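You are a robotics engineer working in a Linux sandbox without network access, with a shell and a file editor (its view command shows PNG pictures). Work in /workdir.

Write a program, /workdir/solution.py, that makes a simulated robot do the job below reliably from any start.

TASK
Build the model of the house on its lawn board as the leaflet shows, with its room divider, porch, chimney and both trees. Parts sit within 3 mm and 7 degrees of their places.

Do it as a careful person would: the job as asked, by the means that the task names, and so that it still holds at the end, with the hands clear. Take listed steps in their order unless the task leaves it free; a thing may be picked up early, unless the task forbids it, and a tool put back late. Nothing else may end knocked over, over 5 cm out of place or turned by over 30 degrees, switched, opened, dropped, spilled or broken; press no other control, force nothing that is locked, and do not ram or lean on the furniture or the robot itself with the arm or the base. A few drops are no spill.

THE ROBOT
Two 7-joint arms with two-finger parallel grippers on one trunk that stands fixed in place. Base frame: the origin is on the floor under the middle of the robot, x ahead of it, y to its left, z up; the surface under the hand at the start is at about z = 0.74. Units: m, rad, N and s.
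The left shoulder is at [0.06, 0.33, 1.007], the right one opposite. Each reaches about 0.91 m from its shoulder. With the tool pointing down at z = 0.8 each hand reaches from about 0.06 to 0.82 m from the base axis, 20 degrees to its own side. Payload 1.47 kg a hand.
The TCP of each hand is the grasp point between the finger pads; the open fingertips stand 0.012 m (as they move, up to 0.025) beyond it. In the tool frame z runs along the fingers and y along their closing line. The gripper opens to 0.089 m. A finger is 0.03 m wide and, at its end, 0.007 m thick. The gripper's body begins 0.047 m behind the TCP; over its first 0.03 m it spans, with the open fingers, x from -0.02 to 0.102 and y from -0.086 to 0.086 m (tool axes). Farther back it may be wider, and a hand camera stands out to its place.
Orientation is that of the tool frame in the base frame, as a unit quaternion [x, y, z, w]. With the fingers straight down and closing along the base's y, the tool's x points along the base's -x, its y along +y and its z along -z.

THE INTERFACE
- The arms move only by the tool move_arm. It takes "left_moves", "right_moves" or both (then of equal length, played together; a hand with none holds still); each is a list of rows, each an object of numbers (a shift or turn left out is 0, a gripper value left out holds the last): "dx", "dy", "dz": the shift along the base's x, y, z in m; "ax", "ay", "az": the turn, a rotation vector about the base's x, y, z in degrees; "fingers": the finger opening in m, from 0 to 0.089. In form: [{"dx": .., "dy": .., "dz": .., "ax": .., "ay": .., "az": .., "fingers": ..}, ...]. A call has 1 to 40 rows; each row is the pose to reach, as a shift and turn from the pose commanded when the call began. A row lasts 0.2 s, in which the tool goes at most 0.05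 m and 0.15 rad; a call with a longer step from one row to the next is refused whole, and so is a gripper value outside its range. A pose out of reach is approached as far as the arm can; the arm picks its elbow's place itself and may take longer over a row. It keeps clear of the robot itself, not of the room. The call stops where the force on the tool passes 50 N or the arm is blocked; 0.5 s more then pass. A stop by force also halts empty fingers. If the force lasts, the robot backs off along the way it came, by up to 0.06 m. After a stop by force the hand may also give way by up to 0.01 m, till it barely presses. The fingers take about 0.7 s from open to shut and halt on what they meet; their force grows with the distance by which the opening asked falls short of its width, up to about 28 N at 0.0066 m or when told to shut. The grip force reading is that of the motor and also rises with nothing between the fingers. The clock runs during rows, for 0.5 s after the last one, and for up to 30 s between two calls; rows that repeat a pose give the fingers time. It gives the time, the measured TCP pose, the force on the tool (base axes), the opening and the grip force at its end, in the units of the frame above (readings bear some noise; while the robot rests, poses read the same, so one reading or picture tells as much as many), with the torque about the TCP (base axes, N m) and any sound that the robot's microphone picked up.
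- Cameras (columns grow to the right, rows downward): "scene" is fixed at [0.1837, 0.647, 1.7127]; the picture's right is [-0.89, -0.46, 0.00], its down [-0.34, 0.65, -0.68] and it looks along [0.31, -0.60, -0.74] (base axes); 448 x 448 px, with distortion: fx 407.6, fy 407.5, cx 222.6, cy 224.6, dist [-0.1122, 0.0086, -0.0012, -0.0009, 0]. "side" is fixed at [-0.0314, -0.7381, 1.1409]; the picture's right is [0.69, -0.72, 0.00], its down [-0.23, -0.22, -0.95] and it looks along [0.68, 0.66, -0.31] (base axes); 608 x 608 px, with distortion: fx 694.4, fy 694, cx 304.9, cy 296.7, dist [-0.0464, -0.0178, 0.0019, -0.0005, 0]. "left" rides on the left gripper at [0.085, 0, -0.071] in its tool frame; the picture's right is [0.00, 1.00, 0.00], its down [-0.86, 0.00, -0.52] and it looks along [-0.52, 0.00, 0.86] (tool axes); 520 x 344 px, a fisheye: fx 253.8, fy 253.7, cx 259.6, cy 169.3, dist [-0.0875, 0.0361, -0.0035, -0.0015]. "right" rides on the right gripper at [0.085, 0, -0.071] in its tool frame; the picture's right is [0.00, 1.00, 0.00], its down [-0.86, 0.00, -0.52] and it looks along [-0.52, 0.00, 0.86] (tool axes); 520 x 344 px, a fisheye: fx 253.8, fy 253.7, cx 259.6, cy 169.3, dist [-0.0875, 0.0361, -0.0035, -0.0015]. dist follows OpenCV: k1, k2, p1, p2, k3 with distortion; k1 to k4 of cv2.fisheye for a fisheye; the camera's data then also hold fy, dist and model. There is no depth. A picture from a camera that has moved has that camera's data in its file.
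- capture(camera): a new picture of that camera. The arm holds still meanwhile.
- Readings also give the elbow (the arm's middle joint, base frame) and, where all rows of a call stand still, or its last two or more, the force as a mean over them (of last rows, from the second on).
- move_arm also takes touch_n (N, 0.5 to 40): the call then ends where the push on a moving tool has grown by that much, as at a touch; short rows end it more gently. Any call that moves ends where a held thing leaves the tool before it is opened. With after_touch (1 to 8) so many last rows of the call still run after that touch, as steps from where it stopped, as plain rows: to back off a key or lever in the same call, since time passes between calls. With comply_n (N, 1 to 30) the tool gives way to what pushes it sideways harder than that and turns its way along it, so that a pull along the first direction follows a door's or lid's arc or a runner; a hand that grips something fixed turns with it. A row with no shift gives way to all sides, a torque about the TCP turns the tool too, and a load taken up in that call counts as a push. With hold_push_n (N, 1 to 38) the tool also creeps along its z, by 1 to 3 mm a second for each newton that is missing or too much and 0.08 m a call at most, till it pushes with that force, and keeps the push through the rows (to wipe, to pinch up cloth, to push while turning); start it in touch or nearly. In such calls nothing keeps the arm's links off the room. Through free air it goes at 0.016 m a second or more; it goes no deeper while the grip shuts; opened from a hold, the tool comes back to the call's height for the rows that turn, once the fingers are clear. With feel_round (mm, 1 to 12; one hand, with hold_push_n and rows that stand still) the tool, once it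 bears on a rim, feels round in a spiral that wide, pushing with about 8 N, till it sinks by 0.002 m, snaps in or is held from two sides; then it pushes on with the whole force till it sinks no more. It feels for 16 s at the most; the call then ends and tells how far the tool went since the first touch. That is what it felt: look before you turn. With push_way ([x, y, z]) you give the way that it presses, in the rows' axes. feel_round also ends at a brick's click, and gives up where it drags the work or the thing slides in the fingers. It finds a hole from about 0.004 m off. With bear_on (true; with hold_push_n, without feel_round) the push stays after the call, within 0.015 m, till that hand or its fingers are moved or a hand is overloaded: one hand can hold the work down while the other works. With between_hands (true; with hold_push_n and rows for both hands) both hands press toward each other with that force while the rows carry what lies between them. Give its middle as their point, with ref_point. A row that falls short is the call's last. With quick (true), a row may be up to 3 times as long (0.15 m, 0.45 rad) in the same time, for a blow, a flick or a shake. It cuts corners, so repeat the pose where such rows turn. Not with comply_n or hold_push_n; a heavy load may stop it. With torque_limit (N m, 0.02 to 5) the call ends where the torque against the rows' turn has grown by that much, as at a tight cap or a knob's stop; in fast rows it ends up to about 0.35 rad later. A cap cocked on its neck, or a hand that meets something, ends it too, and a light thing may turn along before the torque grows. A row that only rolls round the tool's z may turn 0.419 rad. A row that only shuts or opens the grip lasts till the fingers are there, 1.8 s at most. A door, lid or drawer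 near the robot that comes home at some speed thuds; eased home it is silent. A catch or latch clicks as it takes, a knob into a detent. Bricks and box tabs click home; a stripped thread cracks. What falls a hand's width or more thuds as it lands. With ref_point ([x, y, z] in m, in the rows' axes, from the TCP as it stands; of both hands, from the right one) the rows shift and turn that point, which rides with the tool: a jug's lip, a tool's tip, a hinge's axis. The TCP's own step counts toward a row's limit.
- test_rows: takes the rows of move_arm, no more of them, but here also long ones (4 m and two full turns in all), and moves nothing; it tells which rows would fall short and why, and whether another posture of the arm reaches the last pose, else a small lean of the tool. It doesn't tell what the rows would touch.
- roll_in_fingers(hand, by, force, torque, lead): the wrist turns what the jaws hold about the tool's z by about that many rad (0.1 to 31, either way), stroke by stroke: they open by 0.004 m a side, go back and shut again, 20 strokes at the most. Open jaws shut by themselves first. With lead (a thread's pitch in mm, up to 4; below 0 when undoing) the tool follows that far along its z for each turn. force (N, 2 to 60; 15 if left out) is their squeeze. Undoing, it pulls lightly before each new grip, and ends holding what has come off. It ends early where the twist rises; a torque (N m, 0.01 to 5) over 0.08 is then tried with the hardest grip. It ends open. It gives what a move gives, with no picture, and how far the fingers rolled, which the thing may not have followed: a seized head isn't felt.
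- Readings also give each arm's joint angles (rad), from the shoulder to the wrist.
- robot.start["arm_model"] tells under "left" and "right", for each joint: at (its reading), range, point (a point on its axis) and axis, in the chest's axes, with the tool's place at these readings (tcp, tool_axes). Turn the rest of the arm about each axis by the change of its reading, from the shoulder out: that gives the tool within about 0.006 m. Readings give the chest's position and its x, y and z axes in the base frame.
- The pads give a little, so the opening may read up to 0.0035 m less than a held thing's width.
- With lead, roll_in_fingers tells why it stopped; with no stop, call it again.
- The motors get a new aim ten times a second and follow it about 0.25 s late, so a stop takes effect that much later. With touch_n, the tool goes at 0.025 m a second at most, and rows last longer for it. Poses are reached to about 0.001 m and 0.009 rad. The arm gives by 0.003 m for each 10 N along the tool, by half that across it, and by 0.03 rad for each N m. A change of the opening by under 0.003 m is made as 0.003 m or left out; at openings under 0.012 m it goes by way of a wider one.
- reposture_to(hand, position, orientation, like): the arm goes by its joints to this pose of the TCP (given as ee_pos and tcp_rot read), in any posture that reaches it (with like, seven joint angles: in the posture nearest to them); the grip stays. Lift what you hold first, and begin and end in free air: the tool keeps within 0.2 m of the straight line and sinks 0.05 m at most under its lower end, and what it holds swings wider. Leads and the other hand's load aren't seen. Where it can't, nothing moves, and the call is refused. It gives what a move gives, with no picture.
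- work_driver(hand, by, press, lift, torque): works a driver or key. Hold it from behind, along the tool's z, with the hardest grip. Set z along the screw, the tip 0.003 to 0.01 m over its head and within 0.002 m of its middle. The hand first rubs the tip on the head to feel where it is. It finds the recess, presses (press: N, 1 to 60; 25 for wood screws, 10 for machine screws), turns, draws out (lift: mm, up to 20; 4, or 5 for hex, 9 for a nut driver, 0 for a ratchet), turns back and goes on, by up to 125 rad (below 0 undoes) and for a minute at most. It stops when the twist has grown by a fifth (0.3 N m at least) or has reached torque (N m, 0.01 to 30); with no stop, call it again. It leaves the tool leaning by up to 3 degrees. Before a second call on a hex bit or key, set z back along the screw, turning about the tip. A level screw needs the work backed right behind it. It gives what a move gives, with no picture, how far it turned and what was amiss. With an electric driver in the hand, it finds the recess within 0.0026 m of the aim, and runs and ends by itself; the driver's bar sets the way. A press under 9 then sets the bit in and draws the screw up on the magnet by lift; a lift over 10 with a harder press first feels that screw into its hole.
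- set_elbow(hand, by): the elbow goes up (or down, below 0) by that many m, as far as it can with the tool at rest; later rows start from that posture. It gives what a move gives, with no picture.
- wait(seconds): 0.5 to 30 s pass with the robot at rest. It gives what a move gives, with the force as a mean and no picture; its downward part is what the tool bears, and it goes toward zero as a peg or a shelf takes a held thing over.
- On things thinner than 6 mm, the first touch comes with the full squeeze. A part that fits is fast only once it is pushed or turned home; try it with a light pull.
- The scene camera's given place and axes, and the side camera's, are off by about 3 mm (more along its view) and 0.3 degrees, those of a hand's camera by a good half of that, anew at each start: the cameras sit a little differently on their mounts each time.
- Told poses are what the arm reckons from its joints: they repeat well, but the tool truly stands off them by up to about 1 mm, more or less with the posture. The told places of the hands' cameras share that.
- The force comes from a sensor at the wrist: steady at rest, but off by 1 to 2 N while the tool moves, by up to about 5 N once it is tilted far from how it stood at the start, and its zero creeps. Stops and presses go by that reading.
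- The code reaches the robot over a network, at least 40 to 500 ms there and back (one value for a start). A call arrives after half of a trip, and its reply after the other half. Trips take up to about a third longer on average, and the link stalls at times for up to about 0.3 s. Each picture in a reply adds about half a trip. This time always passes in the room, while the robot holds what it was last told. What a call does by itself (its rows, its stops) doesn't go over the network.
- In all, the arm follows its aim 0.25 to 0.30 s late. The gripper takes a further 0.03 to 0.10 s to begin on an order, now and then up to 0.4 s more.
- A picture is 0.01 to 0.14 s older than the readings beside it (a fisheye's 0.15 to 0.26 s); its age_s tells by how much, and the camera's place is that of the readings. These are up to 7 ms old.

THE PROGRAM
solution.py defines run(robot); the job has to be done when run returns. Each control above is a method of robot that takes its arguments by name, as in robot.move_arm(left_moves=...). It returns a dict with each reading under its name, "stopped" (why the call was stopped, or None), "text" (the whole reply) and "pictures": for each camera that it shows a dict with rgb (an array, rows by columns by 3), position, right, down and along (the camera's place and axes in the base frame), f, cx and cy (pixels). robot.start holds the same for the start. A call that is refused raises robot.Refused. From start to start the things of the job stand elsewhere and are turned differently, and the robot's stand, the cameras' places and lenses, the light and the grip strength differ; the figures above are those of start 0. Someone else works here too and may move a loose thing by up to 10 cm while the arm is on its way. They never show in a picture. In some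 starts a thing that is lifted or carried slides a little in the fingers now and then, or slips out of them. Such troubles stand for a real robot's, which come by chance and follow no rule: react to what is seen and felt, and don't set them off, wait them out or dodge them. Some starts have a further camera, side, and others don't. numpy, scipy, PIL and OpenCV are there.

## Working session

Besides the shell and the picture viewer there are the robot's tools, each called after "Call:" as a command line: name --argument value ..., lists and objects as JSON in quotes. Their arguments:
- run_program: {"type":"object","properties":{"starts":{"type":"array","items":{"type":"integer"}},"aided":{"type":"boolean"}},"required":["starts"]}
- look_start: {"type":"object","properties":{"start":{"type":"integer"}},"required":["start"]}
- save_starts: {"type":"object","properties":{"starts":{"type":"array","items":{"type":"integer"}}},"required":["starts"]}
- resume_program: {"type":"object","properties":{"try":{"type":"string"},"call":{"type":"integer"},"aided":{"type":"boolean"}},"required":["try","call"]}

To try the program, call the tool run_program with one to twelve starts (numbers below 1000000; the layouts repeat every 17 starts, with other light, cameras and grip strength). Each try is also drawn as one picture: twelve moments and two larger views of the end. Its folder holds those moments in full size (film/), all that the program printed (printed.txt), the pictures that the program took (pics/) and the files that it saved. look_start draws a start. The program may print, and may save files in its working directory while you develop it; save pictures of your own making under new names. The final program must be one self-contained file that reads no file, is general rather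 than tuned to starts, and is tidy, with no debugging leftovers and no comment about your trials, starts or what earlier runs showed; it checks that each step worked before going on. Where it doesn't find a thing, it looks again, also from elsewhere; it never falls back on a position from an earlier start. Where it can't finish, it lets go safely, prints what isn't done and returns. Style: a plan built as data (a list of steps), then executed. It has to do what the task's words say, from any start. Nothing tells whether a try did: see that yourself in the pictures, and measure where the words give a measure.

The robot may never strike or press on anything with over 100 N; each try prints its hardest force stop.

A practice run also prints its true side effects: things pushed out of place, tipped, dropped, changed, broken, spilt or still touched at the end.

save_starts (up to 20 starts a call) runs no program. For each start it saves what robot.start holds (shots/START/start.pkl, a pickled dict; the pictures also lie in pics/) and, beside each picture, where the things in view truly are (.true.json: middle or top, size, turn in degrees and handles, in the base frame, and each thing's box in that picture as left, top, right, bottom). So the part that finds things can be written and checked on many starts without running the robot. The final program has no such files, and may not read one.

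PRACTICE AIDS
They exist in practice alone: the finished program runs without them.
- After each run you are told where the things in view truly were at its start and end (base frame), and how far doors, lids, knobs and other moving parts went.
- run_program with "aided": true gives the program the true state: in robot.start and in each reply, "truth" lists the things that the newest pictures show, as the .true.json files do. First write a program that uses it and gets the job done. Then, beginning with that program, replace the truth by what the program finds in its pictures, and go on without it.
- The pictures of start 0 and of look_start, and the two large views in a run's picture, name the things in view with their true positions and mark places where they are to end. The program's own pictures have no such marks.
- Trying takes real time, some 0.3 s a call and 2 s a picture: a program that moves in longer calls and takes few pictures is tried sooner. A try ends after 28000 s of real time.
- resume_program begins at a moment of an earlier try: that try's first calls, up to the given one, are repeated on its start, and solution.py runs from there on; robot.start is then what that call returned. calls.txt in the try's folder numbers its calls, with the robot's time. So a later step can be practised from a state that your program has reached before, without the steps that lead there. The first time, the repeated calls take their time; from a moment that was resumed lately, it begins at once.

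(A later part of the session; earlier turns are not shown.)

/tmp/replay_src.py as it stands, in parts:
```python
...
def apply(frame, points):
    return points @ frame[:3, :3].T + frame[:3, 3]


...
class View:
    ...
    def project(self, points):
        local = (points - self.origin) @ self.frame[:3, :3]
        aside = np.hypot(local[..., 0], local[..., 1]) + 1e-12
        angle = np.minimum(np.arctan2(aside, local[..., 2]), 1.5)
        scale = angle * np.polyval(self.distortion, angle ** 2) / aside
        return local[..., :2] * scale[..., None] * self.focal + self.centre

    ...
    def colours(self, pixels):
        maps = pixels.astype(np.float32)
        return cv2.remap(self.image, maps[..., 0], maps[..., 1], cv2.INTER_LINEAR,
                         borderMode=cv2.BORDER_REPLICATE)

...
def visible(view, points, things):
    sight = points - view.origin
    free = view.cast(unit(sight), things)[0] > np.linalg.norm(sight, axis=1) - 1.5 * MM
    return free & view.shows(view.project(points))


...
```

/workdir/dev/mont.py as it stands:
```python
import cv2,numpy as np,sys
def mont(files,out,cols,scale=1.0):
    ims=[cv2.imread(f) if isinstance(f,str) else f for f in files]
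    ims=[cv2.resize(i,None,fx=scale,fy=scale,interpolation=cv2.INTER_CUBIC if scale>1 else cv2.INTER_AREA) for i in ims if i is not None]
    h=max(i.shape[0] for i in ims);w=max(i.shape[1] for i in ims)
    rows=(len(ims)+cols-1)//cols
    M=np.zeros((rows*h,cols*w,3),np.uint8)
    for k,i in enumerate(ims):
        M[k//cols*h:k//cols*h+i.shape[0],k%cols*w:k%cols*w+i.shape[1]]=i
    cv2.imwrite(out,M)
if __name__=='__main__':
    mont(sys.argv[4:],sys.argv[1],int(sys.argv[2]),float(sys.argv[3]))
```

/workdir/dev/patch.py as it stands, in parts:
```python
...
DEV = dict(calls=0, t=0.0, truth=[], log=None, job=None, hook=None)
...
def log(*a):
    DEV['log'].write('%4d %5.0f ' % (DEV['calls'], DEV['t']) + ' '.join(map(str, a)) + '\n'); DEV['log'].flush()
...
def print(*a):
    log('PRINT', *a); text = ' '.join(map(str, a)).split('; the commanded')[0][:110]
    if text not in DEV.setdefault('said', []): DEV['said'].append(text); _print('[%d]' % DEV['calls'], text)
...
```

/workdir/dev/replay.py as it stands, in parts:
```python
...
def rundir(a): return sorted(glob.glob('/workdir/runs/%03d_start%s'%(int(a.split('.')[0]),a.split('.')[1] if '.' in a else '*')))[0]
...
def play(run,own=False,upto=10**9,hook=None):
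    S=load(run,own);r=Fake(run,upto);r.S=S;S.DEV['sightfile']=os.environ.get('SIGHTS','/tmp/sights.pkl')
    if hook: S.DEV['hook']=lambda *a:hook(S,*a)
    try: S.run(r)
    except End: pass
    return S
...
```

```bash
cd /workdir; ls dev runs | head -150; cat dev/patch.py dev/mk.py dev/build.py dev/bench.py dev/ck.py dev/replay.py
```

```text
dev:
b1.py
b2.py
b3.py
bench.py
build.py
cal.pkl
cal_board.pkl
ck.py
ed.py
ex1.py
ex2.py
ex3.py
ex4.py
ex5.py
ex6.py
exlib.py
firs.pkl
g1.py
g2.py
g3.py
g4.py
g5.py
geo.py
kin.py
lay.py
mk.py
mont.py
patch.py
poses.pkl
replay.py
rot.py
s1.py
sights.py
sim.py
simall.sh
slides.py
summ.py
t1.py
t10.py
t11.py
t12.py
t13.py
t2.py
t3.py
t4.py
t5.py
t6.py
t7.py
t8.py
t9.py
vis.py
x.py

runs:
002_start0
003_start0
004_start0
005_start0
006_start0
006_start1
006_start2
006_start3
006_start4
006_start5
007_start0
008_start8
009_start8
010_start2
010_start8
011_start0
011_start10
011_start11
011_start2
011_start6
011_start8
012_start1
012_start10
012_start11
012_start12
012_start14
012_start2
012_start3
012_start4
012_start5
012_start6
012_start7
012_start9
013_start1
013_start11
013_start13
013_start14
013_start15
013_start16
013_start2
013_start26
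013_start4
013_start5
013_start6
013_start7
# ---- development aids: log, record, checkpoints
import pickle, time, os, base64, traceback
np.set_printoptions(precision=1, suppress=True, linewidth=250)
DEV = dict(calls=0, t=0.0, truth=[], log=None, job=None, hook=None)
TRUE = {'board': 'lawn board', 'divider': 'room divider', 'gable': 'gable wall', 'door': 'model door', 'column': 'porch column', 'fir': 'model fir', 'maple': 'model maple', 'chimney': 'model chimney', 'canopy': 'porch canopy', 'roof': 'model roof', 'holder': 'small parts holder', 'rack': 'wall holder'}
def log(*a):
    DEV['log'].write('%4d %5.0f ' % (DEV['calls'], DEV['t']) + ' '.join(map(str, a)) + '\n'); DEV['log'].flush()
_print = print
def print(*a):
    log('PRINT', *a); text = ' '.join(map(str, a)).split('; the commanded')[0][:110]
    if text not in DEV.setdefault('said', []): DEV['said'].append(text); _print('[%d]' % DEV['calls'], text)
def vec(a, b):
    return np.r_[(b[:3, 3] - a[:3, 3]) / MM, np.degrees(turn_vector(b[:3, :3] @ a[:3, :3].T))]
def truth(thing):
    c = [t for t in DEV['truth'] if t['name'] == TRUE.get(thing.name, thing.name)]
    if not c or (thing.base or thing).local is None: return ''
    t = min(c, key=lambda t: np.linalg.norm(t['centre'] - thing.middle))
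    return 'true%s t%s' % ((thing.middle - t['centre']) / MM, t['tilt'])
class Recorder:
    def __init__(s, robot):
        s.r, s.start, s.Refused = robot, robot.start, robot.Refused
        s.f = None if vars(robot).get('fake') else open('rec.pkl', 'wb')
        s.save('start', {}, robot.start)
    def save(s, name, k, rep):
        if s.f:
            rep = dict(rep); rep['pictures'] = {c: {a: b for a, b in p.items() if a != 'rgb'} for c, p in (rep.get('pictures') or {}).items()}
            pickle.dump((name, k, rep), s.f); s.f.flush()
    def __getattr__(s, name):
        def call(**k):
            DEV['calls'] += 1
            if DEV['t'] - DEV.setdefault('t1', DEV['t']) > globals().get('CAP', 1500): raise SystemExit('dev time cap')
            try: rep = getattr(s.r, name)(**k)
            except s.Refused as e:
                s.save(name, k, {'refused': str(e)}); log('REFUSED', name, e); raise
            s.save(name, k, rep); DEV['t'] = rep.get('time_s', DEV['t']); DEV['last'] = rep
            if name == 'capture': DEV['truth'] = rep.get('truth', [])
            extra = [l for l in rep['text'].split('\n') if l and not l.startswith(('time_s', 'left_', 'right_', 'chest', 'truth')) and 'joints allow' not in l]
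            if name != 'capture' and extra and extra != ['every row is in reach']: log('   text', name, ' / '.join(extra)[:260])
            return rep
        return call
def wrap(cls, name):
    def deco(f):
        old = getattr(cls, name); setattr(cls, name, lambda *a, **k: f(old, *a, **k))
    return deco
@wrap(Hand, 'move')
def _(old, h, *c, **k):
    a = h.frame
    try: return old(h, *c, **k)
    finally:
        r = DEV['last']
        log('  move', h.side[0], 'by', vec(a, c[-1])[:3], 'err', vec(c[-1], h.frame), 'F', r.get(h.side + '_wrist_force'), 'w%.1f' % (h.width / MM), k.get('touch', ''))
@wrap(Hand, 'grip')
def _(old, h, o):
    old(h, o); log('  grip', h.side[0], o, 'w%.1f' % (h.width / MM), 'F', DEV['last'][h.side + '_wrist_force'])
@wrap(Hand, 'reposture')
def _(old, h, g, q):
    old(h, g, q); log('  repo', h.side[0], g[:3, 3] / MM, 'err', vec(g, h.frame), 'like', q, 'got', np.array(DEV['last'][h.side + '_joint angles']))
@wrap(Hand, 'calibrate')
def _(old, h, v):
    old(h, v); log('calib', h.side, vec(np.eye(4), h.correction), h.grey)
@wrap(Job, 'look')
def _(old, j, h, *a, **k):
    v = old(j, h, *a, **k); v.call, v.side, v.hands = DEV['calls'], h.side, [(e.frame, e.width) for e in j.hands]; return v
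_fit = fit
def fit(freedoms, views, things, **k):
    before = [f.members[0].frame for f in freedoms]
    counts = _fit(freedoms, views, things, **k)
    out = []
    for f, b in zip(freedoms, before):
        m = f.members[0]
        if isinstance(m, Thing):
            out.append('%s %s %s c%.2f %s' % (m.name, vec(b, m.frame), sum(counts[t] for t in f.members), colour_match(f.members, views, things)[0], truth(m)))
        else: out.append('cam %s' % vec(b, m.frame))
    if things and not (len(freedoms) == 1 and freedoms[0].members[0].base): log('  fit', [v.call for v in views], ' | '.join(out))
    if DEV['hook']: DEV['hook'](freedoms, views, things, counts)
    return counts
@wrap(Scene, 'search')
def _(old, s, root, views):
    t = time.time(); r = old(s, root, views); log(' search', root.name, r, root.middle / MM if r else '', 'tilt %.0f' % slant(root.frame[:3, 2], Z) if r else '', '%.1fs' % (time.time() - t)); return r
@wrap(Job, 'take')
def _(old, j, part, plan):
    h = plan.hand; a, b = plan.start @ plan.hold, plan.goal @ plan.hold
    log('TAKE', part.name, h.side, 'tilt %.0f/%.0f stretch %.2f/%.2f' % (slant(a[:3, 2], -Z), slant(b[:3, 2], -Z), h.arm.stretch(a), h.arm.stretch(b)), 'hold', plan.hold[:3, 3] / MM, 'to', plan.goal[:3, 3] / MM)
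    DEV['grasp'] = (None,)
    return old(j, part, plan)
@wrap(Job, 'sight')
def _(old, j, hands, part, base, *a, **k):
    r = old(j, hands, part, base, *a, **k)
    if base: rel = inverse(base.frame) @ part.frame; log(' sight', '%.2f' % r, part.name, 'on', base.name, rel[:3, 3] / MM, 'lean', np.degrees(rel[:2, 2]), 'yaw %.1f' % np.degrees(np.arctan2(rel[1, 0], rel[0, 0])), truth(part))
    return r
@wrap(Scene, 'track')
def _(old, s, part, base, views, *a, **k):
    ev = s.everything; held = part.base.name == 'tool'
    if held and DEV.get('grasp', (None,))[0] is not part: DEV['grasp'] = (part, part.local)
    if not held: DEV['grasp'] = (None,)
    rec = dict(part=ev.index(part), base=ev.index(base) if base else None, table=s.table, tool=part.base.frame if held else None, grasp=DEV['grasp'][-1], truth=DEV['truth'],
               things=[(t.local, ev.index(t.base) if t.base in ev else None) for t in ev],
               views=[dict(call=v.call, side=v.side, frame=v.frame, grey=v.grey, focal=v.focal, centre=v.centre, distortion=v.distortion, hands=v.hands) for v in views])
    with open(DEV.get('sightfile', 'sights.pkl'), 'ab') as f: pickle.dump(rec, f)
    r = old(s, part, base, views, *a, **k)
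    c = [t for t in DEV['truth'] if t['name'] == TRUE.get(part.name, part.name)]
    if held and c:
        t = min(c, key=lambda t: np.linalg.norm(t['centre'] - part.middle)); g = DEV['grasp'][1]
        log('  inhand', part.name, 'true', (apply(inverse(part.base.frame), np.array(t['centre'])) - apply(g, part.shape.middle)) / MM,
            'est', (apply(part.local, part.shape.middle) - apply(g, part.shape.middle)) / MM, vec(g, part.local)[3:], 'tilt', t['tilt'], '%.0f' % slant((part.base.frame @ g)[:3, 2], Z))
    return r
def state(j):
    ev = j.scene.everything
    return dict(things=[(t.local, ev.index(t.base) if t.base in ev else None) for t in ev], table=j.scene.table, area=j.area, pulls=j.pulls,
                built=[(ev.index(p), s.__dict__) for p, s in j.built.items()], hands=[(h.mount, h.correction, h.grey) for h in j.hands])
def restore(j, st):
    ev = j.scene.everything
    for t, (l, b) in zip(ev, st['things']): t.local, t.base = l, None if b is None else ev[b]
    j.scene.table, j.area, j.pulls = st['table'], st['area'], st['pulls']
    j.built = {ev[i]: Seat(**s) for i, s in st['built']}
    for h, v in zip(j.hands, st['hands']): h.mount, h.correction, h.grey = v
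DEPTH = [0]
for _name in {step[0] for step in PLAN}:
    @wrap(Job, _name)
    def _(old, j, *a, _name=_name):
        if not DEPTH[0]:
            DEV['job'] = j; k = DEV['step'] = DEV.get('step', -1) + 1
            if DEV.get('resume'): restore(j, DEV.pop('resume'))
            log('STEP', k, _name, *a[:1], j.area.ravel() / MM if k == 1 else '', 'real %.0f cpu %.0f' % (time.time() - DEV['t0'], time.process_time()))
            if k and DEV.get('save'): pickle.dump(dict(state=state(j), step=k, call=DEV['calls'], start=DEV['start']), open('step%d.pkl' % k, 'wb'))
        DEPTH[0] += 1
        try: return old(j, *a)
        finally: DEPTH[0] -= 1
DROPPED = set()
@wrap(Job, 'carry')
def _(old, j, hand, part, goal, route=None):
    if 'DROP' in globals() and route and part not in DROPPED and (part.name.split()[0] in DROP[1] or DROP[1] == 'all'):
        DROPPED.add(part); rng = DEV.setdefault('rng', np.random.default_rng(int(abs(DEV['seed']) * 1e6)))
        if rng.random() < DROP[0]:
            old(j, hand, part, goal, route[:max(1, int(len(route) * rng.uniform(0.15, 0.9)))])
            hand.read(hand.robot.move_arm(**hand.rows([shifted(hand.frame, k * 0.004 * unit(route[-1][:3, 3] - route[0][:3, 3])) for k in range(1, 7)], fingers=min(hand.pinch.width + 0.005, WIDE_OPEN))))
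            hand.shift(0.03 * Z); hand.grip(0)
            raise Trouble('FORCED DROP')
    return old(j, hand, part, goal, route)
@wrap(Job, 'build')
def _(old, j, name, seat):
    try: old(j, name, seat)
    except Trouble as e:
        if 'DROP' not in globals(): raise
        print('SKIPPED', e); part = next(part for part in j.scene.parts if part.name == name and part not in j.built); j.built[part] = seat
_run = run
def run(robot):
    DEV['log'] = open(vars(robot).get('logfile', 'log.txt'), 'w'); DEV['t0'] = time.time(); DEV['save'] = not vars(robot).get('fake')
    r = Recorder(robot); DEV['seed'] = sum(r.start['left_ee_pos']) + np.mean(r.start['pictures']['left']['rgb'])
    if 'RESUME' in globals():
        ck = pickle.loads(base64.b64decode(RESUME)); DEV['resume'], DEV['step'], DEV['calls'] = ck['state'], ck['step'] - 1, ck['call']
        del PLAN[:ck['step']]
        now = r.wait(seconds=0.5); r.start = {**ck['start'], **{k: v for k, v in now.items() if k != 'pictures'}}
    DEV['start'] = {'arm_model': r.start['arm_model'], 'pictures': {h: {**r.start['pictures'][h], 'rgb': np.zeros((2, 2, 3))} for h in HANDS}}
    if 'LAST' in globals(): del PLAN[LAST + 1 - (DEV.get('step', -1) + 1):]
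    try: _run(r)
    except SystemExit as e: print(e)
    except Exception:
        log(traceback.format_exc()); print('CRASH', traceback.format_exc().strip().split('\n')[-1])
    log('END real %.0f cpu %.0f' % (time.time() - DEV['t0'], time.process_time()))
# mk.py [last=N] [resume=run/stepK.pkl] : solution.py with the development aids
import build,sys,base64,pickle
o=dict(a.split('=') for a in sys.argv[1:]);s=build.source(9,['/workdir/dev/patch.py']+([o['extra']] if 'extra' in o else []))
if 'last' in o: s+='\nLAST=%s\n'%o['last']
if 'drop' in o: s+='\nDROP=(%s,%r)\nCAP=3000\n'%tuple(o['drop'].split(':'))
if 'resume' in o:
    b=open(o['resume'],'rb').read();s+='\nRESUME=%r\n'%base64.b64encode(b);print('call',pickle.loads(b)['call'])
open('/workdir/solution.py','w').write(s)
import glob,sys
def source(upto=9,extra=()):
    return ''.join(open(f).read() for f in sorted(glob.glob('/workdir/src/[0-9]_*.py')) if int(f.split('/')[-1][0])<=upto)+''.join('\n\n'+open(f).read() for f in extra)
def load(upto=9):
    import types
    m=types.ModuleType('sol');sys.modules['sol']=m
    open('/tmp/sol_%d.py'%upto,'w').write(source(upto))
    exec(compile(source(upto),'/tmp/sol_%d.py'%upto,'exec'),m.__dict__);return m
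if __name__=='__main__':
    open('/workdir/solution.py','w').write(source(9,sys.argv[1:]))
# recorded sights, rebuilt with the present code
import build,pickle,glob,os,cv2,numpy as np,sys,replay
np.set_printoptions(precision=1,suppress=True,linewidth=220)
S=build.load(7)
def recs(name):
    run='/workdir/runs/'+name;p=run+'/sights.pkl'
    f=open(p if os.path.exists(p) else '/workdir/data/%s.pkl'%name,'rb');out=[]
    R=replay.records(run);caps=[k for k,r in enumerate(R) if r[0]=='capture']
    pics=sorted((p for p in glob.glob(run+'/pics/*.png') if not os.path.basename(p).startswith('000_')),key=lambda p:int(os.path.basename(p).split('_')[0]))[-len(caps):]
    log0=int(open(run+'/log.txt').readline().split()[0]);off=max(log0-1,0) if log0 else 0
    pic={k+off:p for k,p in zip(caps,pics)}
    while True:
        try: r=pickle.load(f)
        except Exception: return out
        for v in r['views']: v['file']=pic[v['call']]
        r['run']=name;r['name']=S.Scene().everything[r['part']].name;r['call']=r['views'][0]['call'];out.append(r)
def rebuild(r):
    sc=S.Scene();ev=sc.everything;sc.table=r['table']
    for t,(l,b) in zip(ev,r['things']): t.local,t.base=l,None if b is None else ev[b]
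    part=ev[r['part']]
    if r['tool'] is not None: part.base=S.Thing('tool',None,r['tool']);part.grasped=r['grasp']
    views=[]
    for d in r['views']:
        v=S.View.__new__(S.View);v.__dict__.update({k:d[k] for k in ('frame','grey','focal','centre','distortion','call','side')})
        v.image=cv2.imread(d['file'])[...,::-1].astype(np.float32);v.table=sc.table;v._maps=None
        v.grippers=[t for f,w in d['hands'] for t in (S.Thing('fingers',S.finger_shape(round(w,3)),f),S.Thing('body',S.gripper_shade(round(w,3)),f))]
        views.append(v)
    return sc,part,None if r['base'] is None else ev[r['base']],views
def overlay(sc,part,views,size=380,pad=25):
    return [replay.draw(S,v,[part],sc.known,part,size,pad=pad) for v in views]
if __name__=='__main__':
    from mont import mont
    ims=[]
    for a in sys.argv[1:]:
        name,calls=a.split(':')
        for r in recs(os.path.basename(replay.rundir(name))):
            if str(r['call']) in calls.split(','):
                sc,part,base,views=rebuild(r);print(r['call'],part.name,sc.track(part,base,views));ims+=overlay(sc,part,views)
    mont(ims,'/workdir/view/a.png',4)
# planner experiments from a checkpoint
import build,pickle,numpy as np,types,time,replay
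np.set_printoptions(precision=3,suppress=True,linewidth=200)
S=build.load(7)
def job_at(run,step):
    d=replay.rundir(run);ck=pickle.load(open(d+'/step%d.pkl'%step,'rb'));st=ck['state']
    start=replay.Fake(d).start
    if 'arm_model' not in start: start={**ck['start'],**start,'pictures':ck['start']['pictures']}
    j=S.Job(types.SimpleNamespace(start=start));ev=j.scene.everything
    for t,(l,b) in zip(ev,st['things']): t.local,t.base=l,None if b is None else ev[b]
    j.scene.table,j.area,j.pulls=st['table'],st['area'],st['pulls'];j.built={ev[i]:S.Seat(**s) for i,s in st['built']}
    j.by={t.name:t for t in ev[::-1]};return j
def desc(plan):
    h=plan.hand;a,b=plan.start@plan.hold,plan.goal@plan.hold;t=lambda f:np.degrees(np.arccos(min(1,-f[2,2])))
    return '%s w%g t%.0f/%.0f s%.2f/%.2f hold%s'%(h.side[0],plan.pinch.across,t(a),t(b),h.arm.stretch(a),h.arm.stretch(b),(plan.hold[:3,3]*1e3).round())
def first(gen):
    t=time.time();p=next(iter(gen),None);return (desc(p) if p else None),'%.1fs'%(time.time()-t)
# replay.py RUN [show=call,call] [own=1] [upto=call]: replays a try offline; overlays of the fits at those calls go to view/a.png
import build,sys,pickle,glob,cv2,numpy as np,types,os,re
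from mont import mont
class Refused(Exception): pass
class End(BaseException): pass
def records(run):
    f=open(run+'/rec.pkl','rb');out=[]
    while True:
        try: out.append(pickle.load(f))
        except Exception: return out
def rundir(a): return sorted(glob.glob('/workdir/runs/%03d_start%s'%(int(a.split('.')[0]),a.split('.')[1] if '.' in a else '*')))[0]
class Fake:
    def __init__(s,run,upto=10**9):
        s.fake=1;s.logfile='/tmp/replay.txt';s.Refused=Refused;s.run=run;s.rec=records(run);s.k=0;s.upto=upto
        s.pics=sorted(p for p in glob.glob(run+'/pics/*.png') if not os.path.basename(p).startswith('000_'));s.pics.sort(key=lambda p:int(os.path.basename(p).split('_')[0]))
        n=sum(r[0]=='capture' for r in s.rec);s.pics=s.pics[len(s.pics)-n:];s.start=s.rec[0][2]
        for c,p in s.start['pictures'].items():
            im=cv2.imread(f'{run}/pics/000_{c}.png');p['rgb']=np.zeros((2,2,3)) if im is None else im[...,::-1]
    def __getattr__(s,name):
        def call(**k):
            while True:
                s.k+=1
                if s.k>=len(s.rec) or s.S.DEV['calls']>s.upto: raise End()
                n,_,rep=s.rec[s.k]
                if n==name: break
                if n=='capture' and name=='move_arm':
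                    s.k-=1;s.S.DEV['calls']-=1;return s.last
                if n=='capture': print('diverged at',s.S.DEV['calls'],name,n);raise End()
                s.S.DEV['calls']+=1
            if 'refused' in rep: raise Refused(rep['refused'])
            if name=='capture': rep['pictures'][k['camera']]['rgb']=cv2.imread(s.pics.pop(0))[...,::-1]
            elif name!='test_rows': s.last=rep
            return rep
        return call
def draw(S,v,group,things,focus,size=520,reach=3,pad=25):
    im=np.clip(255*(v.image[...,::-1]/255)**.7,0,255).astype(np.uint8);pts=[]
    for t in group:
        P,W,o,w,d=S.find_edges(v,t,[*group,*things],reach)
        if len(P): pts.append((v.project(P),w))
    a=v.project(S.apply(focus.frame,focus.shape.hull));lo=np.clip(a.min(0)-pad,0,[480,300]).astype(int);hi=np.maximum(np.minimum(a.max(0)+pad,[520,344]).astype(int),lo+40)
    im=im[lo[1]:hi[1],lo[0]:hi[0]];sc=size/max(im.shape[:2]);im=cv2.resize(im,None,fx=sc,fy=sc,interpolation=cv2.INTER_CUBIC)
    for a,w in pts:
        for p,k in zip(a,w): cv2.circle(im,tuple(np.round(((p-lo+.5)*sc-.5)*16).astype(int)),14,(0,255,255) if k>.15 else (255,0,255),-1,cv2.LINE_AA,4)
    im=im[::-1,::-1].copy();cv2.putText(im,'%d %s'%(v.call,focus.name),(3,14),0,.5,(0,0,255),1);return im
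def load(run,own=False):
    old=open(run+'/solution.py').read()
    src=old if own else build.source(9,['/workdir/dev/patch.py'])+'\n'+'\n'.join(re.findall(r'^(?:LAST|RESUME|DROP|CAP)=.*$',old,re.M))
    open('/tmp/replay_src.py','w').write(src);S=types.ModuleType('sol');sys.modules['sol']=S;exec(compile(src,'/tmp/replay_src.py','exec'),S.__dict__);return S
def play(run,own=False,upto=10**9,hook=None):
    S=load(run,own);r=Fake(run,upto);r.S=S;S.DEV['sightfile']=os.environ.get('SIGHTS','/tmp/sights.pkl')
    if hook: S.DEV['hook']=lambda *a:hook(S,*a)
    try: S.run(r)
    except End: pass
    return S
if __name__=='__main__':
    o=dict(a.split('=') for a in sys.argv[2:]);show=[int(x) for x in o.get('show','').split(',') if x];ims={}
    def hook(S,fr,views,things,counts):
        for v in views:
            if v.call in show and things and (fr[0].members[0].name==o.get('name',fr[0].members[0].name)): ims[v.call]=draw(S,v,list(counts),things,fr[0].members[0],int(o.get('size',400)),pad=int(o.get('pad',25)))
    play(rundir(sys.argv[1]),'own' in o,int(o.get('upto',max(show)+1 if show else 10**9)),hook)
    if ims: mont([ims[k] for k in sorted(ims)],'/workdir/view/a.png',min(len(ims),int(o.get('cols',4))))
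```

```bash
cd /workdir/runs/013_start14; grep -n "STEP\|PRINT\|TAKE\|search" log.txt | cut -c1-200 | head -70; grep -n "roof" log.txt | cut -c1-220 | head -40
```

```text
1:   0     0 STEP 0 survey  real 0 cpu 0
17:  20    39  search board True [732.   48.8 749. ] tilt 0 3.7s
19:  20    39  search rack True [682.4 359.2 749.1] tilt 0 6.7s
21:  20    39  search holder True [ 596.3 -212.   748.6] tilt 0 5.4s
23:  20    39  search roof True [ 780.8 -300.9  771.5] tilt 1 2.8s
25:  20    39  search canopy True [554.1  32.1 743.2] tilt 0 2.7s
27:  20    39  search maple True [ 624.1 -209.5  781.9] tilt 1 6.5s
29:  20    39  search fir True [ 556.3 -352.5  753.9] tilt 101 5.3s
37:  20    39 STEP 1 draw_near rack [ 510.5 -547.4  863.8  582.9] real 65 cpu 15
38:  20    39 TAKE divider left tilt 0/0 stretch 0.71/0.65 hold [ 0.   0.  71.6] to [554.4 361.2 750. ]
54:  34    80 STEP 2 build divider  real 91 cpu 16
55:  34    80 TAKE divider left tilt 10/10 stretch 0.65/0.92 hold [30.4  0.  71.4] to [756.9  83.8 751.1]
96:  67   132 STEP 3 build door  real 138 cpu 20
97:  67   132 TAKE door left tilt 10/10 stretch 0.91/0.94 hold [-2.4  0.  54.4] to [703.5  48.8 752. ]
152: 109   198 STEP 4 build doorway wall  real 197 cpu 24
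153: 109   198 TAKE doorway wall left tilt 20/20 stretch 0.75/0.92 hold [-4.6 -0.  77.8] to [703.8  50.1 752.2]
210: 154   275 STEP 5 draw_near board  real 279 cpu 34
211: 154   275 TAKE canopy right tilt 0/0 stretch 0.82/0.78 hold [-0.   0.  18.2] to [ 630.5 -447.4  739. ]
234: 176   322 TAKE doorway wall left tilt 20/20 stretch 0.92/0.81 hold [-4.6  0.  77.8] to [624.7  49.1 752.6]
252: 192   357 STEP 6 build window wall  real 346 cpu 36
253: 192   357 TAKE window wall left tilt 30/30 stretch 0.83/0.95 hold [-9.3 -0.  81.1] to [735.1  52.1 751.5]
346: 261   472 STEP 7 build gable  real 472 cpu 54
347: 261   472 TAKE gable left tilt 10/10 stretch 0.87/0.91 hold [30.4 -0.  93.4] to [685.8 -30.6 752.1]
440: 329   583 STEP 8 build gable  real 585 cpu 69
441: 329   583 TAKE gable left tilt 0/0 stretch 0.94/0.90 hold [ -0.    0.  108.6] to [683.5 131.4 750.8]
536: 399   699 STEP 9 push_back rack  real 697 cpu 87
547: 409   722 STEP 10 build column  real 708 cpu 87
548: 409   722 TAKE column right tilt 10/10 stretch 0.62/0.88 hold [ 0.  -2.4 57.4] to [605.   78.  752.2]
589: 442   777 STEP 11 build column  real 750 cpu 92
590: 442   777 TAKE column right tilt 20/20 stretch 0.62/0.80 hold [-4.  -2.3 56.8] to [605.2  23.2 751.5]
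633: 477   838 STEP 12 build canopy  real 795 cpu 98
634: 477   838 TAKE canopy right tilt 1/0 stretch 0.78/0.92 hold [-0.   0.  18.2] to [605.3  51.4 807.6]
684: 521   915 STEP 13 build roof  real 861 cpu 106
685: 521   915 TAKE roof right tilt 10/10 stretch 0.98/0.93 hold [-3.8  0.  78.3] to [ 710.5 -407.4  738.8]
709: 544   967 TAKE roof right tilt 20/20 stretch 0.84/0.95 hold [33.4 -0.  80.2] to [684.9  52.  814.9]
753: 582  1037 STEP 14 build chimney  real 964 cpu 121
754: 582  1037 TAKE chimney right tilt 20/20 stretch 0.65/0.91 hold [  0.   -4.7 145.9] to [712.7  -0.6 751.8]
864: 664  1168 PRINT chimney: something is in its way
966: 738  1281 PRINT chimney: something is in its way
1056: 800  1378 PRINT chimney: something is in its way
1085: 823  1413 PRINT chimney: it had to be put down
1088: 825  1418 TAKE chimney right tilt 20/20 stretch 0.65/0.91 hold [  0.   -4.7 145.9] to [711.9   2.5 752. ]
1158: 879  1504 PRINT dev time cap
22:  20    39   fit [4, 6, 8, 10, 14, 16, 18, 20] roof [ 0.2  1.5  0.   0.2 -0.5  0.3] [467 535] c0.95 true[ 1.8 -1.9  0.5] t0
23:  20    39  search roof True [ 780.8 -300.9  771.5] tilt 1 2.8s
33:  20    39   fit [4, 6, 8, 10, 14, 16, 18, 20] roof [ 0.  0. -0.  0. -0.  0.] [467 535] c0.95 true[ 1.8 -1.9  0.5] t0
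684: 521   915 STEP 13 build roof  real 861 cpu 106
685: 521   915 TAKE roof right tilt 10/10 stretch 0.98/0.93 hold [-3.8  0.  78.3] to [ 710.5 -407.4  738.8]
691: 526   931   fit [526] roof [-2.5  0.2 -0.8 -0.4  0.5 -0.2] [131 147] c0.96 true[-0.4 -1.5 -0.3] t0
694: 528   934   fit [528] roof [-0.   0.8  1.1  0.3 -0.1 -0.1] [188 217] c0.91 true[-0.4 -0.8  0.8] t0
701: 539   956   fit [538, 539] roof [ 0.4  0.4 -0.   0.2 -0.2  0. ] [305 376] c0.95 true[1.1 0.6 0.5] t0 | cam [-0.1  1.3  0.6  0.  -0.   0.1]
702: 539   956   inhand roof true [0.6 0.6 0.6] est [-0.7 -0.1 -0.4] [ 0.3 -0.3  0.1] tilt 0 1
708: 544   967   fit [544] roof [ 1.2 -1.  -0.1 -0.3 -0.4  0. ] [185 216] c0.96 true[2.4 1.2 0.9] t0
709: 544   967 TAKE roof right tilt 20/20 stretch 0.84/0.95 hold [33.4 -0.  80.2] to [684.9  52.  814.9]
714: 549   979   fit [549] roof [-3.2 -1.4 -1.1  0.1  0.   0. ] [119 133] c0.97 true[-0.8 -0.3 -0.2] t0
717: 551   983   fit [551] roof [ 0.2  0.   0.5 -0.   0.5  0. ] [170 186] c0.93 true[-0.4 -0.2  0.3] t0
725: 562  1001   fit [561, 562] roof [-0.1 -0.2 -0.1 -0.1  0.   0. ] [299 364] c0.89 true[ 0.5 -0.4 -0.2] t1 | cam [ 0.9 -0.7 -1.5 -0.2  0.4  0.1] | board [-0.1 -0.7 -0.5 -0.1  0.1  0.1] [831 962] c0.78 true[ 0.7 -1.5 -1
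726: 562  1001   inhand roof true [ 0.3 -0.6 -0. ] est [-0.7 -0.1 -0.4] [ 0.1 -0.2 -0. ] tilt 1 1
727: 562  1001  sight 0.85 roof on board [-1.8 24.3 91.8] lean [ 0.3 -0.2] yaw -0.1 true[ 0.4 -1.  -0. ] t1
734: 569  1012   fit [568, 569] roof [-0.  0.  0.  0.  0.  0.] [290 343] c0.90 true[ 0.2 -1.1  0.1] t0 | cam [ 0.2 -0.4 -0.9 -0.1  0.3  0.1] | board [-0.4 -0.1 -0.4 -0.   0.   0.1] [834 892] c0.80 true[ 0.4 -1.3 -1. ] t0
735: 569  1012   inhand roof true [ 0.4 -0.4  0.1] est [-0.6 -0.2 -0.4] [ 0.1 -0.1 -0. ] tilt 0 0
736: 569  1012  sight 0.84 roof on board [-0.9 25.6 67. ] lean [-0.1 -0.1] yaw 0.4 true[ 0.2 -1.2  0.1] t0
745: 577  1027   fit [576, 577] roof [-0. -0.  0. -0.  0.  0.] [286 338] c0.90 true[-0.2 -0.8 -0.7] t1 | cam [ 0.2 -0.6 -1.3 -0.1  0.3  0.1] | board [-0.2 -0.  -0.2 -0.   0.   0.1] [757 824] c0.82 true[ 0.6 -1.6 -1.2] t0
746: 577  1027   inhand roof true [ 0.3  0.1 -0.8] est [-0.7 -0.2 -0.4] [ 0.1 -0.1 -0. ] tilt 1 1
747: 577  1027  sight 0.84 roof on board [-1.5 24.8 57.3] lean [0.  0.1] yaw -0.1 true[-0.3 -0.8 -0.7] t1
751: 582  1037   fit [581, 582] roof [-0.1 -0.   0.1  0.1  0.2 -0. ] [261 310] c0.93 true[-0.2 -1.9 -0.2] t0 | cam [-0.4 -0.4 -1.3 -0.2  0.1 -0. ] | board [-0.3 -0.4 -0.1  0.   0.1  0.1] [772 855] c0.75 true[ 0.4 -1.9 -0
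752: 582  1037  sight 0.87 roof on board [-0.8 25.1 55.6] lean [0.3 0.1] yaw -0.0 true[-0.4 -1.6 -0.4] t0
```

```bash
cd /workdir/dev; export OMP_NUM_THREADS=1 OPENBLAS_NUM_THREADS=1; time python3 replay.py 13.14 show=14,16,18,20,526,528,544,549 name=roof own=1 upto=30; grep -n "search\|calib" /tmp/replay.txt
```

```text
8:  10    17 calib left [ 0.1  0.6  1.1  0.  -0.  -0. ] [151.2 140.3 136.6]
15:  20    39 calib right [ 0.5  1.3 -1.   0.   0.   0.1] [149.4 143.1 138.8]
17:  20    39  search board True [732.   48.8 749. ] tilt 0 2.2s
19:  20    39  search rack True [682.4 359.2 749.1] tilt 0 4.2s
21:  20    39  search holder True [ 596.3 -212.   748.6] tilt 0 3.4s
23:  20    39  search roof True [ 780.8 -300.9  771.5] tilt 1 1.8s
25:  20    39  search canopy True [554.1  32.1 743.2] tilt 0 1.7s
27:  20    39  search maple True [ 624.1 -209.5  781.9] tilt 1 1.8s
29:  20    39  search fir True [ 556.3 -352.5  753.9] tilt 101 1.7s
real	0m20.960s
user	0m19.016s
sys	0m1.802s
```

View /workdir/view/a.png

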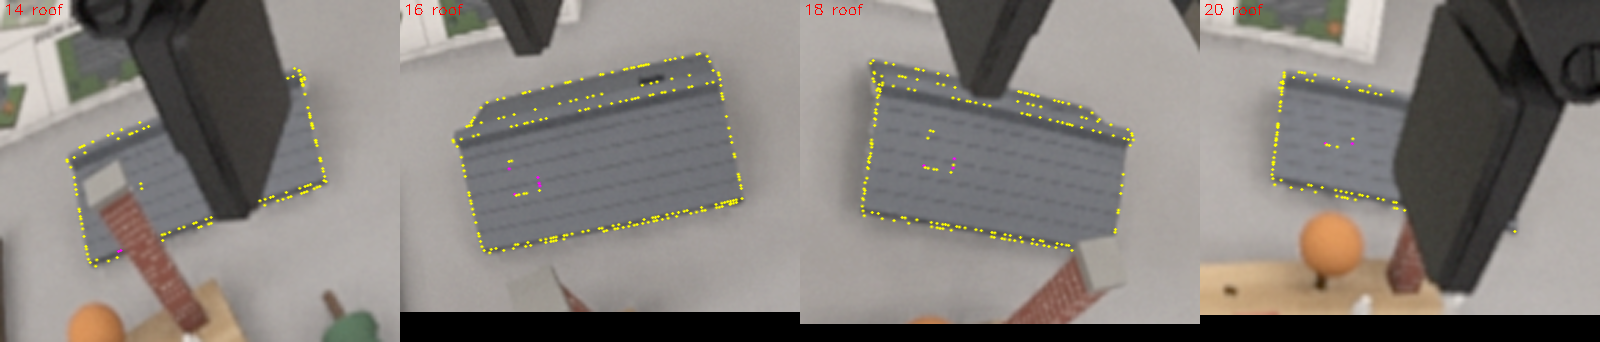

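```bash
cd /workdir/dev; export OMP_NUM_THREADS=1 OPENBLAS_NUM_THREADS=1; cat > x.py <<'E'
import replay,sys,itertools,numpy as np
def hook(S,fr,views,things,counts):
    m=fr[0].members[0]
    if getattr(m,'name','')!='roof' or not things or m.base: return
    out=[]
    for view,side in itertools.product(views,(1,-1)):
        pts=np.array([(end*(50+x),side*(28+y),S.RIDGE+5.6-S.PITCH*(28+y)) for end in (side,-side) for x in (-4,0,4) for y in (-4,0,4)])
        pts=S.apply(m.frame,pts*S.MM)
        if S.visible(view,pts,things).all():
            hole,sl=np.split(np.log(view.colours(view.project(pts)[None])[0]+6),2)
            out.append('%d%s:%.2f'%(view.call,'+' if side>0 else '-',hole.mean()-sl.mean()))
    S.DEV['out']=S.DEV.get('out',{});S.DEV['out'][views[0].call]=' '.join(out)
for a in sys.argv[1:]:
    S=replay.play(replay.rundir(a),True,22,hook);print(a,S.DEV.get('out'),flush=True)
E
(python3 x.py 12.1 12.2 12.3 12.4 12.5 12.6 12.7 12.9 | grep -v "^ *[0-9]* *[0-9]* " > /tmp/o1 &  python3 x.py 12.10 12.11 12.12 13.13 13.14 13.15 13.16 11.0 11.8 > /tmp/o2; wait); cat /tmp/o1 /tmp/o2 | grep '^1[0-9]\.'
```

```text
12.1 {4: '8+:-0.88 14+:-0.67 16+:-1.20 16-:-0.01 18+:-0.68 18-:0.01 20+:-0.38'}
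12.2 {5: '9-:-0.03 15-:-0.02 17+:-1.10 17-:0.02 19-:-0.11'}
12.3 {5: '9+:-0.11 11-:-0.01 15-:0.01 17+:-0.67 17-:-0.02 19+:-0.54 19-:-0.03 21-:0.01'}
12.4 {5: '9+:-0.60 9-:0.05 11-:0.02 17+:-1.21 17-:-0.00 19+:-0.60 19-:-0.02'}
12.5 {4: '8-:-0.04 10-:-0.02 16+:-1.20 16-:0.01 18-:-0.05'}
12.6 {4: '8-:-0.11 10-:-0.04 16+:-0.45 16-:-0.03 18-:-0.17'}
12.7 {4: '8+:-0.06 8-:-0.03 10+:-0.32 10-:-0.02 16+:-0.97 16-:-0.02 18+:-0.62 18-:0.01'}
12.9 {4: '8+:-1.56 8-:0.02 10+:-1.48 16+:-0.73 16-:-0.03 18+:-1.27 18-:0.02'}
12.10 {5: '9+:-1.60 11+:-1.46 15+:-0.87 17+:-0.61 17-:0.05 19+:-0.76 19-:0.04'}
12.11 {4: '8+:-0.37 8-:-0.03 10-:-0.02 14+:-1.41 14-:0.03 16+:-0.88 18+:-0.99 18-:0.02 20-:0.02'}
12.12 {4: '8+:-0.99 10+:-0.43 14+:-0.69 14-:0.02 16+:-0.90 16-:0.11 18+:-1.05'}
13.13 {4: '8+:-0.27 10-:-0.01 16+:-1.26 16-:-0.00 18+:-0.44 18-:-0.05 20-:-0.02'}
13.14 {4: '8+:0.02 10+:0.01 16+:0.04 18+:0.02'}
13.15 {5: '9-:0.04 11-:0.01 17+:-0.62 17-:0.06 19-:0.05'}
13.16 {5: '11-:-0.02 15-:0.03 17+:-0.87 17-:-0.00 19+:-0.47 19-:-0.01 21-:-0.00'}
11.0 {4: '8+:-1.10 8-:-0.00 10+:-1.23 10-:-0.03 16+:-0.44 16-:-0.05 18+:-0.99 18-:-0.03'}
11.8 {5: '9+:-0.29 9-:-0.02 11-:-0.02 15-:-0.01 17+:-0.50 17-:0.01 19+:-0.61 19-:-0.01 21-:-0.01'}
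```

```bash
cd /workdir/runs; grep -n "PRINT" 013_start2/log.txt 013_start4/log.txt 013_start16/log.txt 013_start11/log.txt 013_start7/log.txt 013_start13/log.txt 013_start26/log.txt | cut -c1-190; awk '/STEP 5/,/STEP 6/' 013_start2/log.txt | cut -c1-200 | head -120
```

```text
013_start2/log.txt:261: 199   330 PRINT window wall: the left hand was stopped: out of reach
013_start2/log.txt:262: 199   330 PRINT window wall: it can't be carried there
013_start2/log.txt:263: 199   330 PRINT window wall: it can't be carried there
013_start2/log.txt:264: 199   330 PRINT window wall: it can't be carried there
013_start2/log.txt:284: 212   348 PRINT pull on the board: the fingers met something
013_start2/log.txt:316: 239   391 PRINT pull on the board: the fingers met something
013_start2/log.txt:549: 424   669 PRINT column: the right hand was stopped: stopped in row 8 (right hand): the held thing left the tool; the commanded pose is now the measured one
013_start4/log.txt:703: 561   870 PRINT fir: the right hand was stopped: stopped in row 1 (left hand): the held thing left the tool; the commanded pose is now the measured one
013_start4/log.txt:718: 572   886 PRINT fir: it is not where it was
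013_start16/log.txt:544: 396   511 PRINT column: it does not go home
013_start16/log.txt:815: 603   804 PRINT The house is built.
013_start11/log.txt:707: 539   709 PRINT maple: it does not sit well
013_start11/log.txt:838: 639   866 PRINT The house is built.
013_start7/log.txt:547: 421   567 PRINT chimney: the right hand was stopped: stopped in row 10 (right hand): the held thing left the tool; the commanded pose is now the measured one
013_start13/log.txt:398: 300   482 PRINT column: the right hand was stopped: stopped in row 9 (right hand): the held thing left the tool; the commanded pose is now the measured one
013_start26/log.txt:156: 115   183 PRINT doorway wall: the left hand was stopped: stopped in row 4 (left hand): the held thing left the tool; the commanded pose is now the measured one
 123   199 STEP 5 draw_near board  real 243 cpu 33
 123   199 TAKE fir left tilt 0/1 stretch 0.80/0.61 hold [-13.    0.   28.7] to [542.8 240.  763. ]
 124   202   move r by [ 0.   0.  25.8] err [ 0.2  1.1  0.5 -0.1  0.1  0. ] F [-0.9, 0.5, -0.8] w88.8 
 125   204   repo r [ 300.  -500.  1019.8] err [-0.9  0.1 -0.4  0.  -0.1  0. ] like [-0.9 -0.5  0.   2.3  0.4  1.5  0.9] got [-0.9 -0.5 -0.   2.4  0.4  1.5  0.9]
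 126   206   move l by [ -9.    4.3 123. ] err [-0.2  0.1 -0.2  0.   0.1  0. ] F [0.3, 0.0, -0.3] w18.4 
 127   207   repo l [520.8 -42.  999.8] err [-0.4 -0.1 -0.2 -0.  -0.4  0.1] like [0.7 0.4 0.  1.4 0.  1.3 2.1] got [0.7 0.4 0.  1.4 0.  1.3 2.1]
 128   207   fit [128] fir [-2.4  0.3  0.2  0.5 -0.2 -0.9] [67 74] c0.89 true[-0.7 -0.8 -0.7] t101
 129   210   move l by [   0.3    0.1 -175.4] err [ 0.2 -0.1  0.5 -0.1  0.4  0.1] F [-0.6, -0.1, -0.4] w47.6 
 130   210   fit [130] fir [ 1.3 -0.2  3.  -0.1  0.2  0.1] [171 182] c0.92 true[ 0.6 -1.   2.1] t101
 132   212   move l by [-1.4 -0.2 -7.5] err [-0.5  0.  -0.3  0.1  0.1  0.1] F [-0.2, -0.1, -0.3] w47.6 
 133   215   move l by [  0.3   0.1 -34.7] err [ 0.2 -0.1 -0.4  0.  -0.3 -0.3] F [-0.3, 0.0, -0.3] w47.6 5
 134   216   grip l 0 w33.6 F [-0.2, 0.2, -0.3]
 135   218   move l by [ 0.  0. 15.] err [ 0.   0.1  0.1  0.  -0.   0.2] F [-0.7, 0.2, -1.1] w33.6 
 136   221   move l by [  7.3 308.8   3.8] err [-0.1  0.6  0.6  0.   0.2  0.3] F [0.0, -0.1, -0.5] w33.6 
 138   225   move r by [150.  549.9 -44.6] err [ 0.7 -0.2  0.2 -0.1  0.1  0.2] F [-0.9, 0.3, -0.8] w88.8 
 140   225   fit [139, 140] fir [ 0.1  0.2 -0.1 -0.1  0.1  0.4] [208 251] c0.80 true[ 1.8 -0.3  1.5] t102 | cam [ 0.   0.2  0.2  0.1 -0.  -0. ]
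 140   225   inhand fir true [ 1.3 -1.6  1.6] est [ 0.1 -0.2  0.6] [ 0.5 -0.8 -1.2] tilt 102 101
 141   228   move l by [ -0.   -0.9 -18.3] err [ 0.1 -0.6 -0.3 -0.1 -0.1 -0.2] F [-0.8, 0.3, -0.6] w33.6 
 142   230    text move_arm stopped in row 9 (left hand): the force on the tool changed by as much as was asked; the commanded pose now lies on the row's line, as far along as the tool got
 142   230   move l by [  0.   0. -15.] err [-0.1  0.3  5.6  0.   0.   0. ] F [0.0, 0.0, -0.5] w33.6 4
 143   232   grip l 0.048 w48.4 F [0.0, 0.3, -0.7]
 144   233   move l by [-0.5 -0.  45. ] err [0.1 0.1 0.  0.  0.  0. ] F [-0.3, 0.2, -0.8] w48.4 
 145   233   fit [145] fir [ 1.  -0.7 -1.4  0.8  0.6 -0.5] [178 182] c0.92 true[ 1.3 -0.6  1.6] t101
 145   233 TAKE canopy right tilt 0/0 stretch 0.72/0.66 hold [ 0.   0.  18.2] to [ 542.8 -480.   739.9]
 146   236   move l by [  0.    0.  181.6] err [-0.8 -0.2 -0.1 -0.   0.   0. ] F [-0.5, 0.4, -0.6] w48.4 
 147   238   repo l [ 300.   500.  1019.8] err [-0.7 -0.3 -0.4 -0.2  0.2  0.1] like [-0.9 -0.5  0.   2.3  0.4  1.5  0.9] got [-0.9 -0.5  0.   2.4  0.4  1.5  0.9]
 148   239   move r by [ 0.   0.  25.2] err [-0.3  1.   0.7  0.   0.1  0.1] F [-0.9, 0.2, -0.6] w88.8 
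 149   242   repo r [520.9 -39.  999.8] err [-0.5  0.3 -0.7  0.1 -0.2  0.1] like [ 0.6  0.2  0.   1.7 -0.   1.3  1. ] got [ 0.6  0.2  0.   1.7 -0.   1.2  1. ]
 150   242   fit [150] fir [ 1.   2.  -0.1  0.3  0.1  0.7] [63 63] c0.55 true[1.9 1.2 1.7] t101
 150   242   fit [150] canopy [1.1 2.6 1.1 2.3 3.6 0.2] [115 116] c0.94 true[1.5 1.1 0.1] t0
 151   246   move r by [  -0.5    0.2 -197.2] err [-0.6 -0.1 -0.2 -0.3  0.1 -0.1] F [0.6, -0.1, 0.3] w88.8 
 152   246   fit [152] fir [-2.3 -0.8 -0.6  0.1 -0.2 -1.7] [61 67] c0.53 true[0.7 1.  1.1] t101
 152   246   fit [152] canopy [-1.5 -0.6 -0.5 -1.9 -3.8  0.1] [178 197] c0.83 true[-0.3  0.6 -0.4] t0
 154   247   move r by [-1.1  2.  -9.3] err [-1.2  0.5  0.4  0.   0.4  0.2] F [0.6, -0.1, 0.2] w88.8 
 155   250   move r by [  1.4  -0.4 -35.4] err [ 0.3 -0.4  0.4 -0.3 -0.   0.2] F [0.6, -0.1, 0.0] w88.8 5
 156   251   grip r 0 w80.0 F [0.7, -0.1, 0.1]
 157   253   move r by [ 0.  0. 15.] err [0.  1.1 0.1 0.  0.  0. ] F [0.6, -0.3, -0.3] w80.0 
 158   258   move r by [  22.1 -443.3   82.5] err [ 0.2 -1.  -1.  -0.1 -0.4 -0.2] F [0.6, -0.2, -0.2] w80.0 
 160   263   move l by [ 165.  -763.8  -44.6] err [ 0.9  1.3  1.1 -0.  -0.1 -0. ] F [-1.1, -0.2, 0.1] w88.4 
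 162   263   fit [161, 162] canopy [-0.  0.  0.  0.  0. -0.] [123 271] c0.77 true[ 0.7 -0.8 -0.5] t0 | cam [ 0.5  0.4 -0.3  0.1 -0.   0.1]
 162   263   inhand canopy true [-1.   0.2 -0.6] est [-1.1 -0.1 -0.4] [-0.  -0.9  0.2] tilt 0 0
 163   266   move r by [ -0.5   0.1 -84.9] err [-1.4  0.3  0.4  0.1 -0.2  0.1] F [0.4, -0.2, -0.1] w80.0 
 164   270    text move_arm stopped in row 12 (right hand): the force on the tool changed by as much as was asked; the commanded pose now lies on the row's line, as far along as the tool got
 164   270   move r by [  0.   0. -15.] err [ 0.3 -0.1  2.7 -0.   0.2 -0. ] F [0.6, -0.1, 0.7] w80.0 4
 165   271   grip r 0.089 w88.8 F [0.5, -0.2, 0.2]
 166   273   move r by [-0.4  0.7 45. ] err [ 0.2 -0.5  0.5  0.  -0.2  0. ] F [0.6, -0.3, -0.1] w88.8 
 167   273   fit [167] canopy [ 0.6 -0.5 -0.5 -0.4 -0.4  0. ] [198 198] c0.88 true[ 0.3  0.8 -0.5] t0
 167   273 TAKE doorway wall left tilt 0/0 stretch 0.91/0.88 hold [-0.  -0.  83.6] to [634.4  48.  753.6]
 168   275   move r by [  0.    0.  196.4] err [-1.1  0.6 -0.2 -0.1  0.1 -0. ] F [0.5, -0.2, 0.4] w88.8 
 169   277   repo r [ 300.  -500.  1019.8] err [ 0.  -0.3 -0.2  0.1 -0.  -0.3] like [-0.9 -0.5  0.   2.3  0.4  1.5  0.9] got [-0.9 -0.5  0.   2.3  0.4  1.5  0.9]
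 170   279   move l by [ 0.   0.  24.1] err [-0.6 -1.3 -0.9  0.   0.   0. ] F [-0.9, 0.5, 0.2] w88.4 
 171   282   repo l [645.7  52.2 999.8] err [-0.3 -0.8  0.1  0.1 -0.1 -0.2] like [0.4 0.7 0.  1.  0.  1.5 2. ] got [ 0.4  0.7  0.   1.  -0.   1.5  2. ]
 172   282   fit [172] board [ 0.1  0.4 -0.7  0.1  0.   0.1] [1057 1066] c0.81 true[ 0.5 -1.5  1. ] t0
 173   285   move l by [   8.9   -3.5 -117.4] err [-0.5  0.3  0.   0.1  0.1  0.3] F [-0.2, 0.3, -0.4] w19.2 
 174   285   fit [174] board [ 0.1 -0.1  0.7 -0.1 -0.  -0.1] [ 978 1012] c0.76 true[ 0.5 -1.6  1.7] t0
 174   285   fit [174] doorway wall [-0.  -0.  -0.   0.  -0.1  0. ] [215 215] c0.86 true[ 0.6 -1.8  1.1] t0 | board [-0.  0.  0. -0. -0. -0.] [759 795] c0.74 true[ 0.5 -1.6  1.7] t0
 176   288   move l by [  0.1  -0.4 -10.3] err [-0.2 -0.1  0.2  0.1 -0.   0.3] F [0.0, 0.2, -0.4] w19.2 
 177   290   move l by [  0.1   0.1 -35.2] err [-0.3  0.1 -0.6  0.1  0.1 -0.2] F [-0.4, 0.4, -0.6] w19.2 5
 178   291   grip l 0 w8.0 F [-0.5, 0.0, -0.3]
 179   293   move l by [-20.    0.1   0. ] err [ 2.5  0.2  0.9 -0.1 -0.9  0.2] F [5.2, -0.1, -0.6] w10.0 20
 180   295   grip l 0.019 w18.8 F [-0.3, 0.3, -0.4]
 181   296   move l by [-0.6 -0.1 45. ] err [-1.9 -0.3 -0.8 -0.2  0.9 -0.1] F [0.0, 0.1, -0.6] w18.8 
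 182   296   fit [182] board [ 5.8  0.2 -4.1  0.1 -4.3 -0.5] [ 813 1273] c0.67 true[-3.1 -1.2 -1.1] t0
 182   296   fit [182] doorway wall [-0.3  0.2 -0.1 -0.   0.4 -0.2] [234 319] c0.80 true[-1.4 -0.9 -4.2] t8 | board [ 0.6 -0.2  0.2  0.   0.2  0.3] [562 884] c0.68 true[-2.5 -1.3 -0.9] t0
 182   296  sight 0.97 doorway wall on board [  0.1 -29.2  -8.2] lean [0.2 1.9] yaw -0.4 true[-2.7 -1.4 -4.2] t8
 182   296 STEP 6 build window wall  real 326 cpu 37
```

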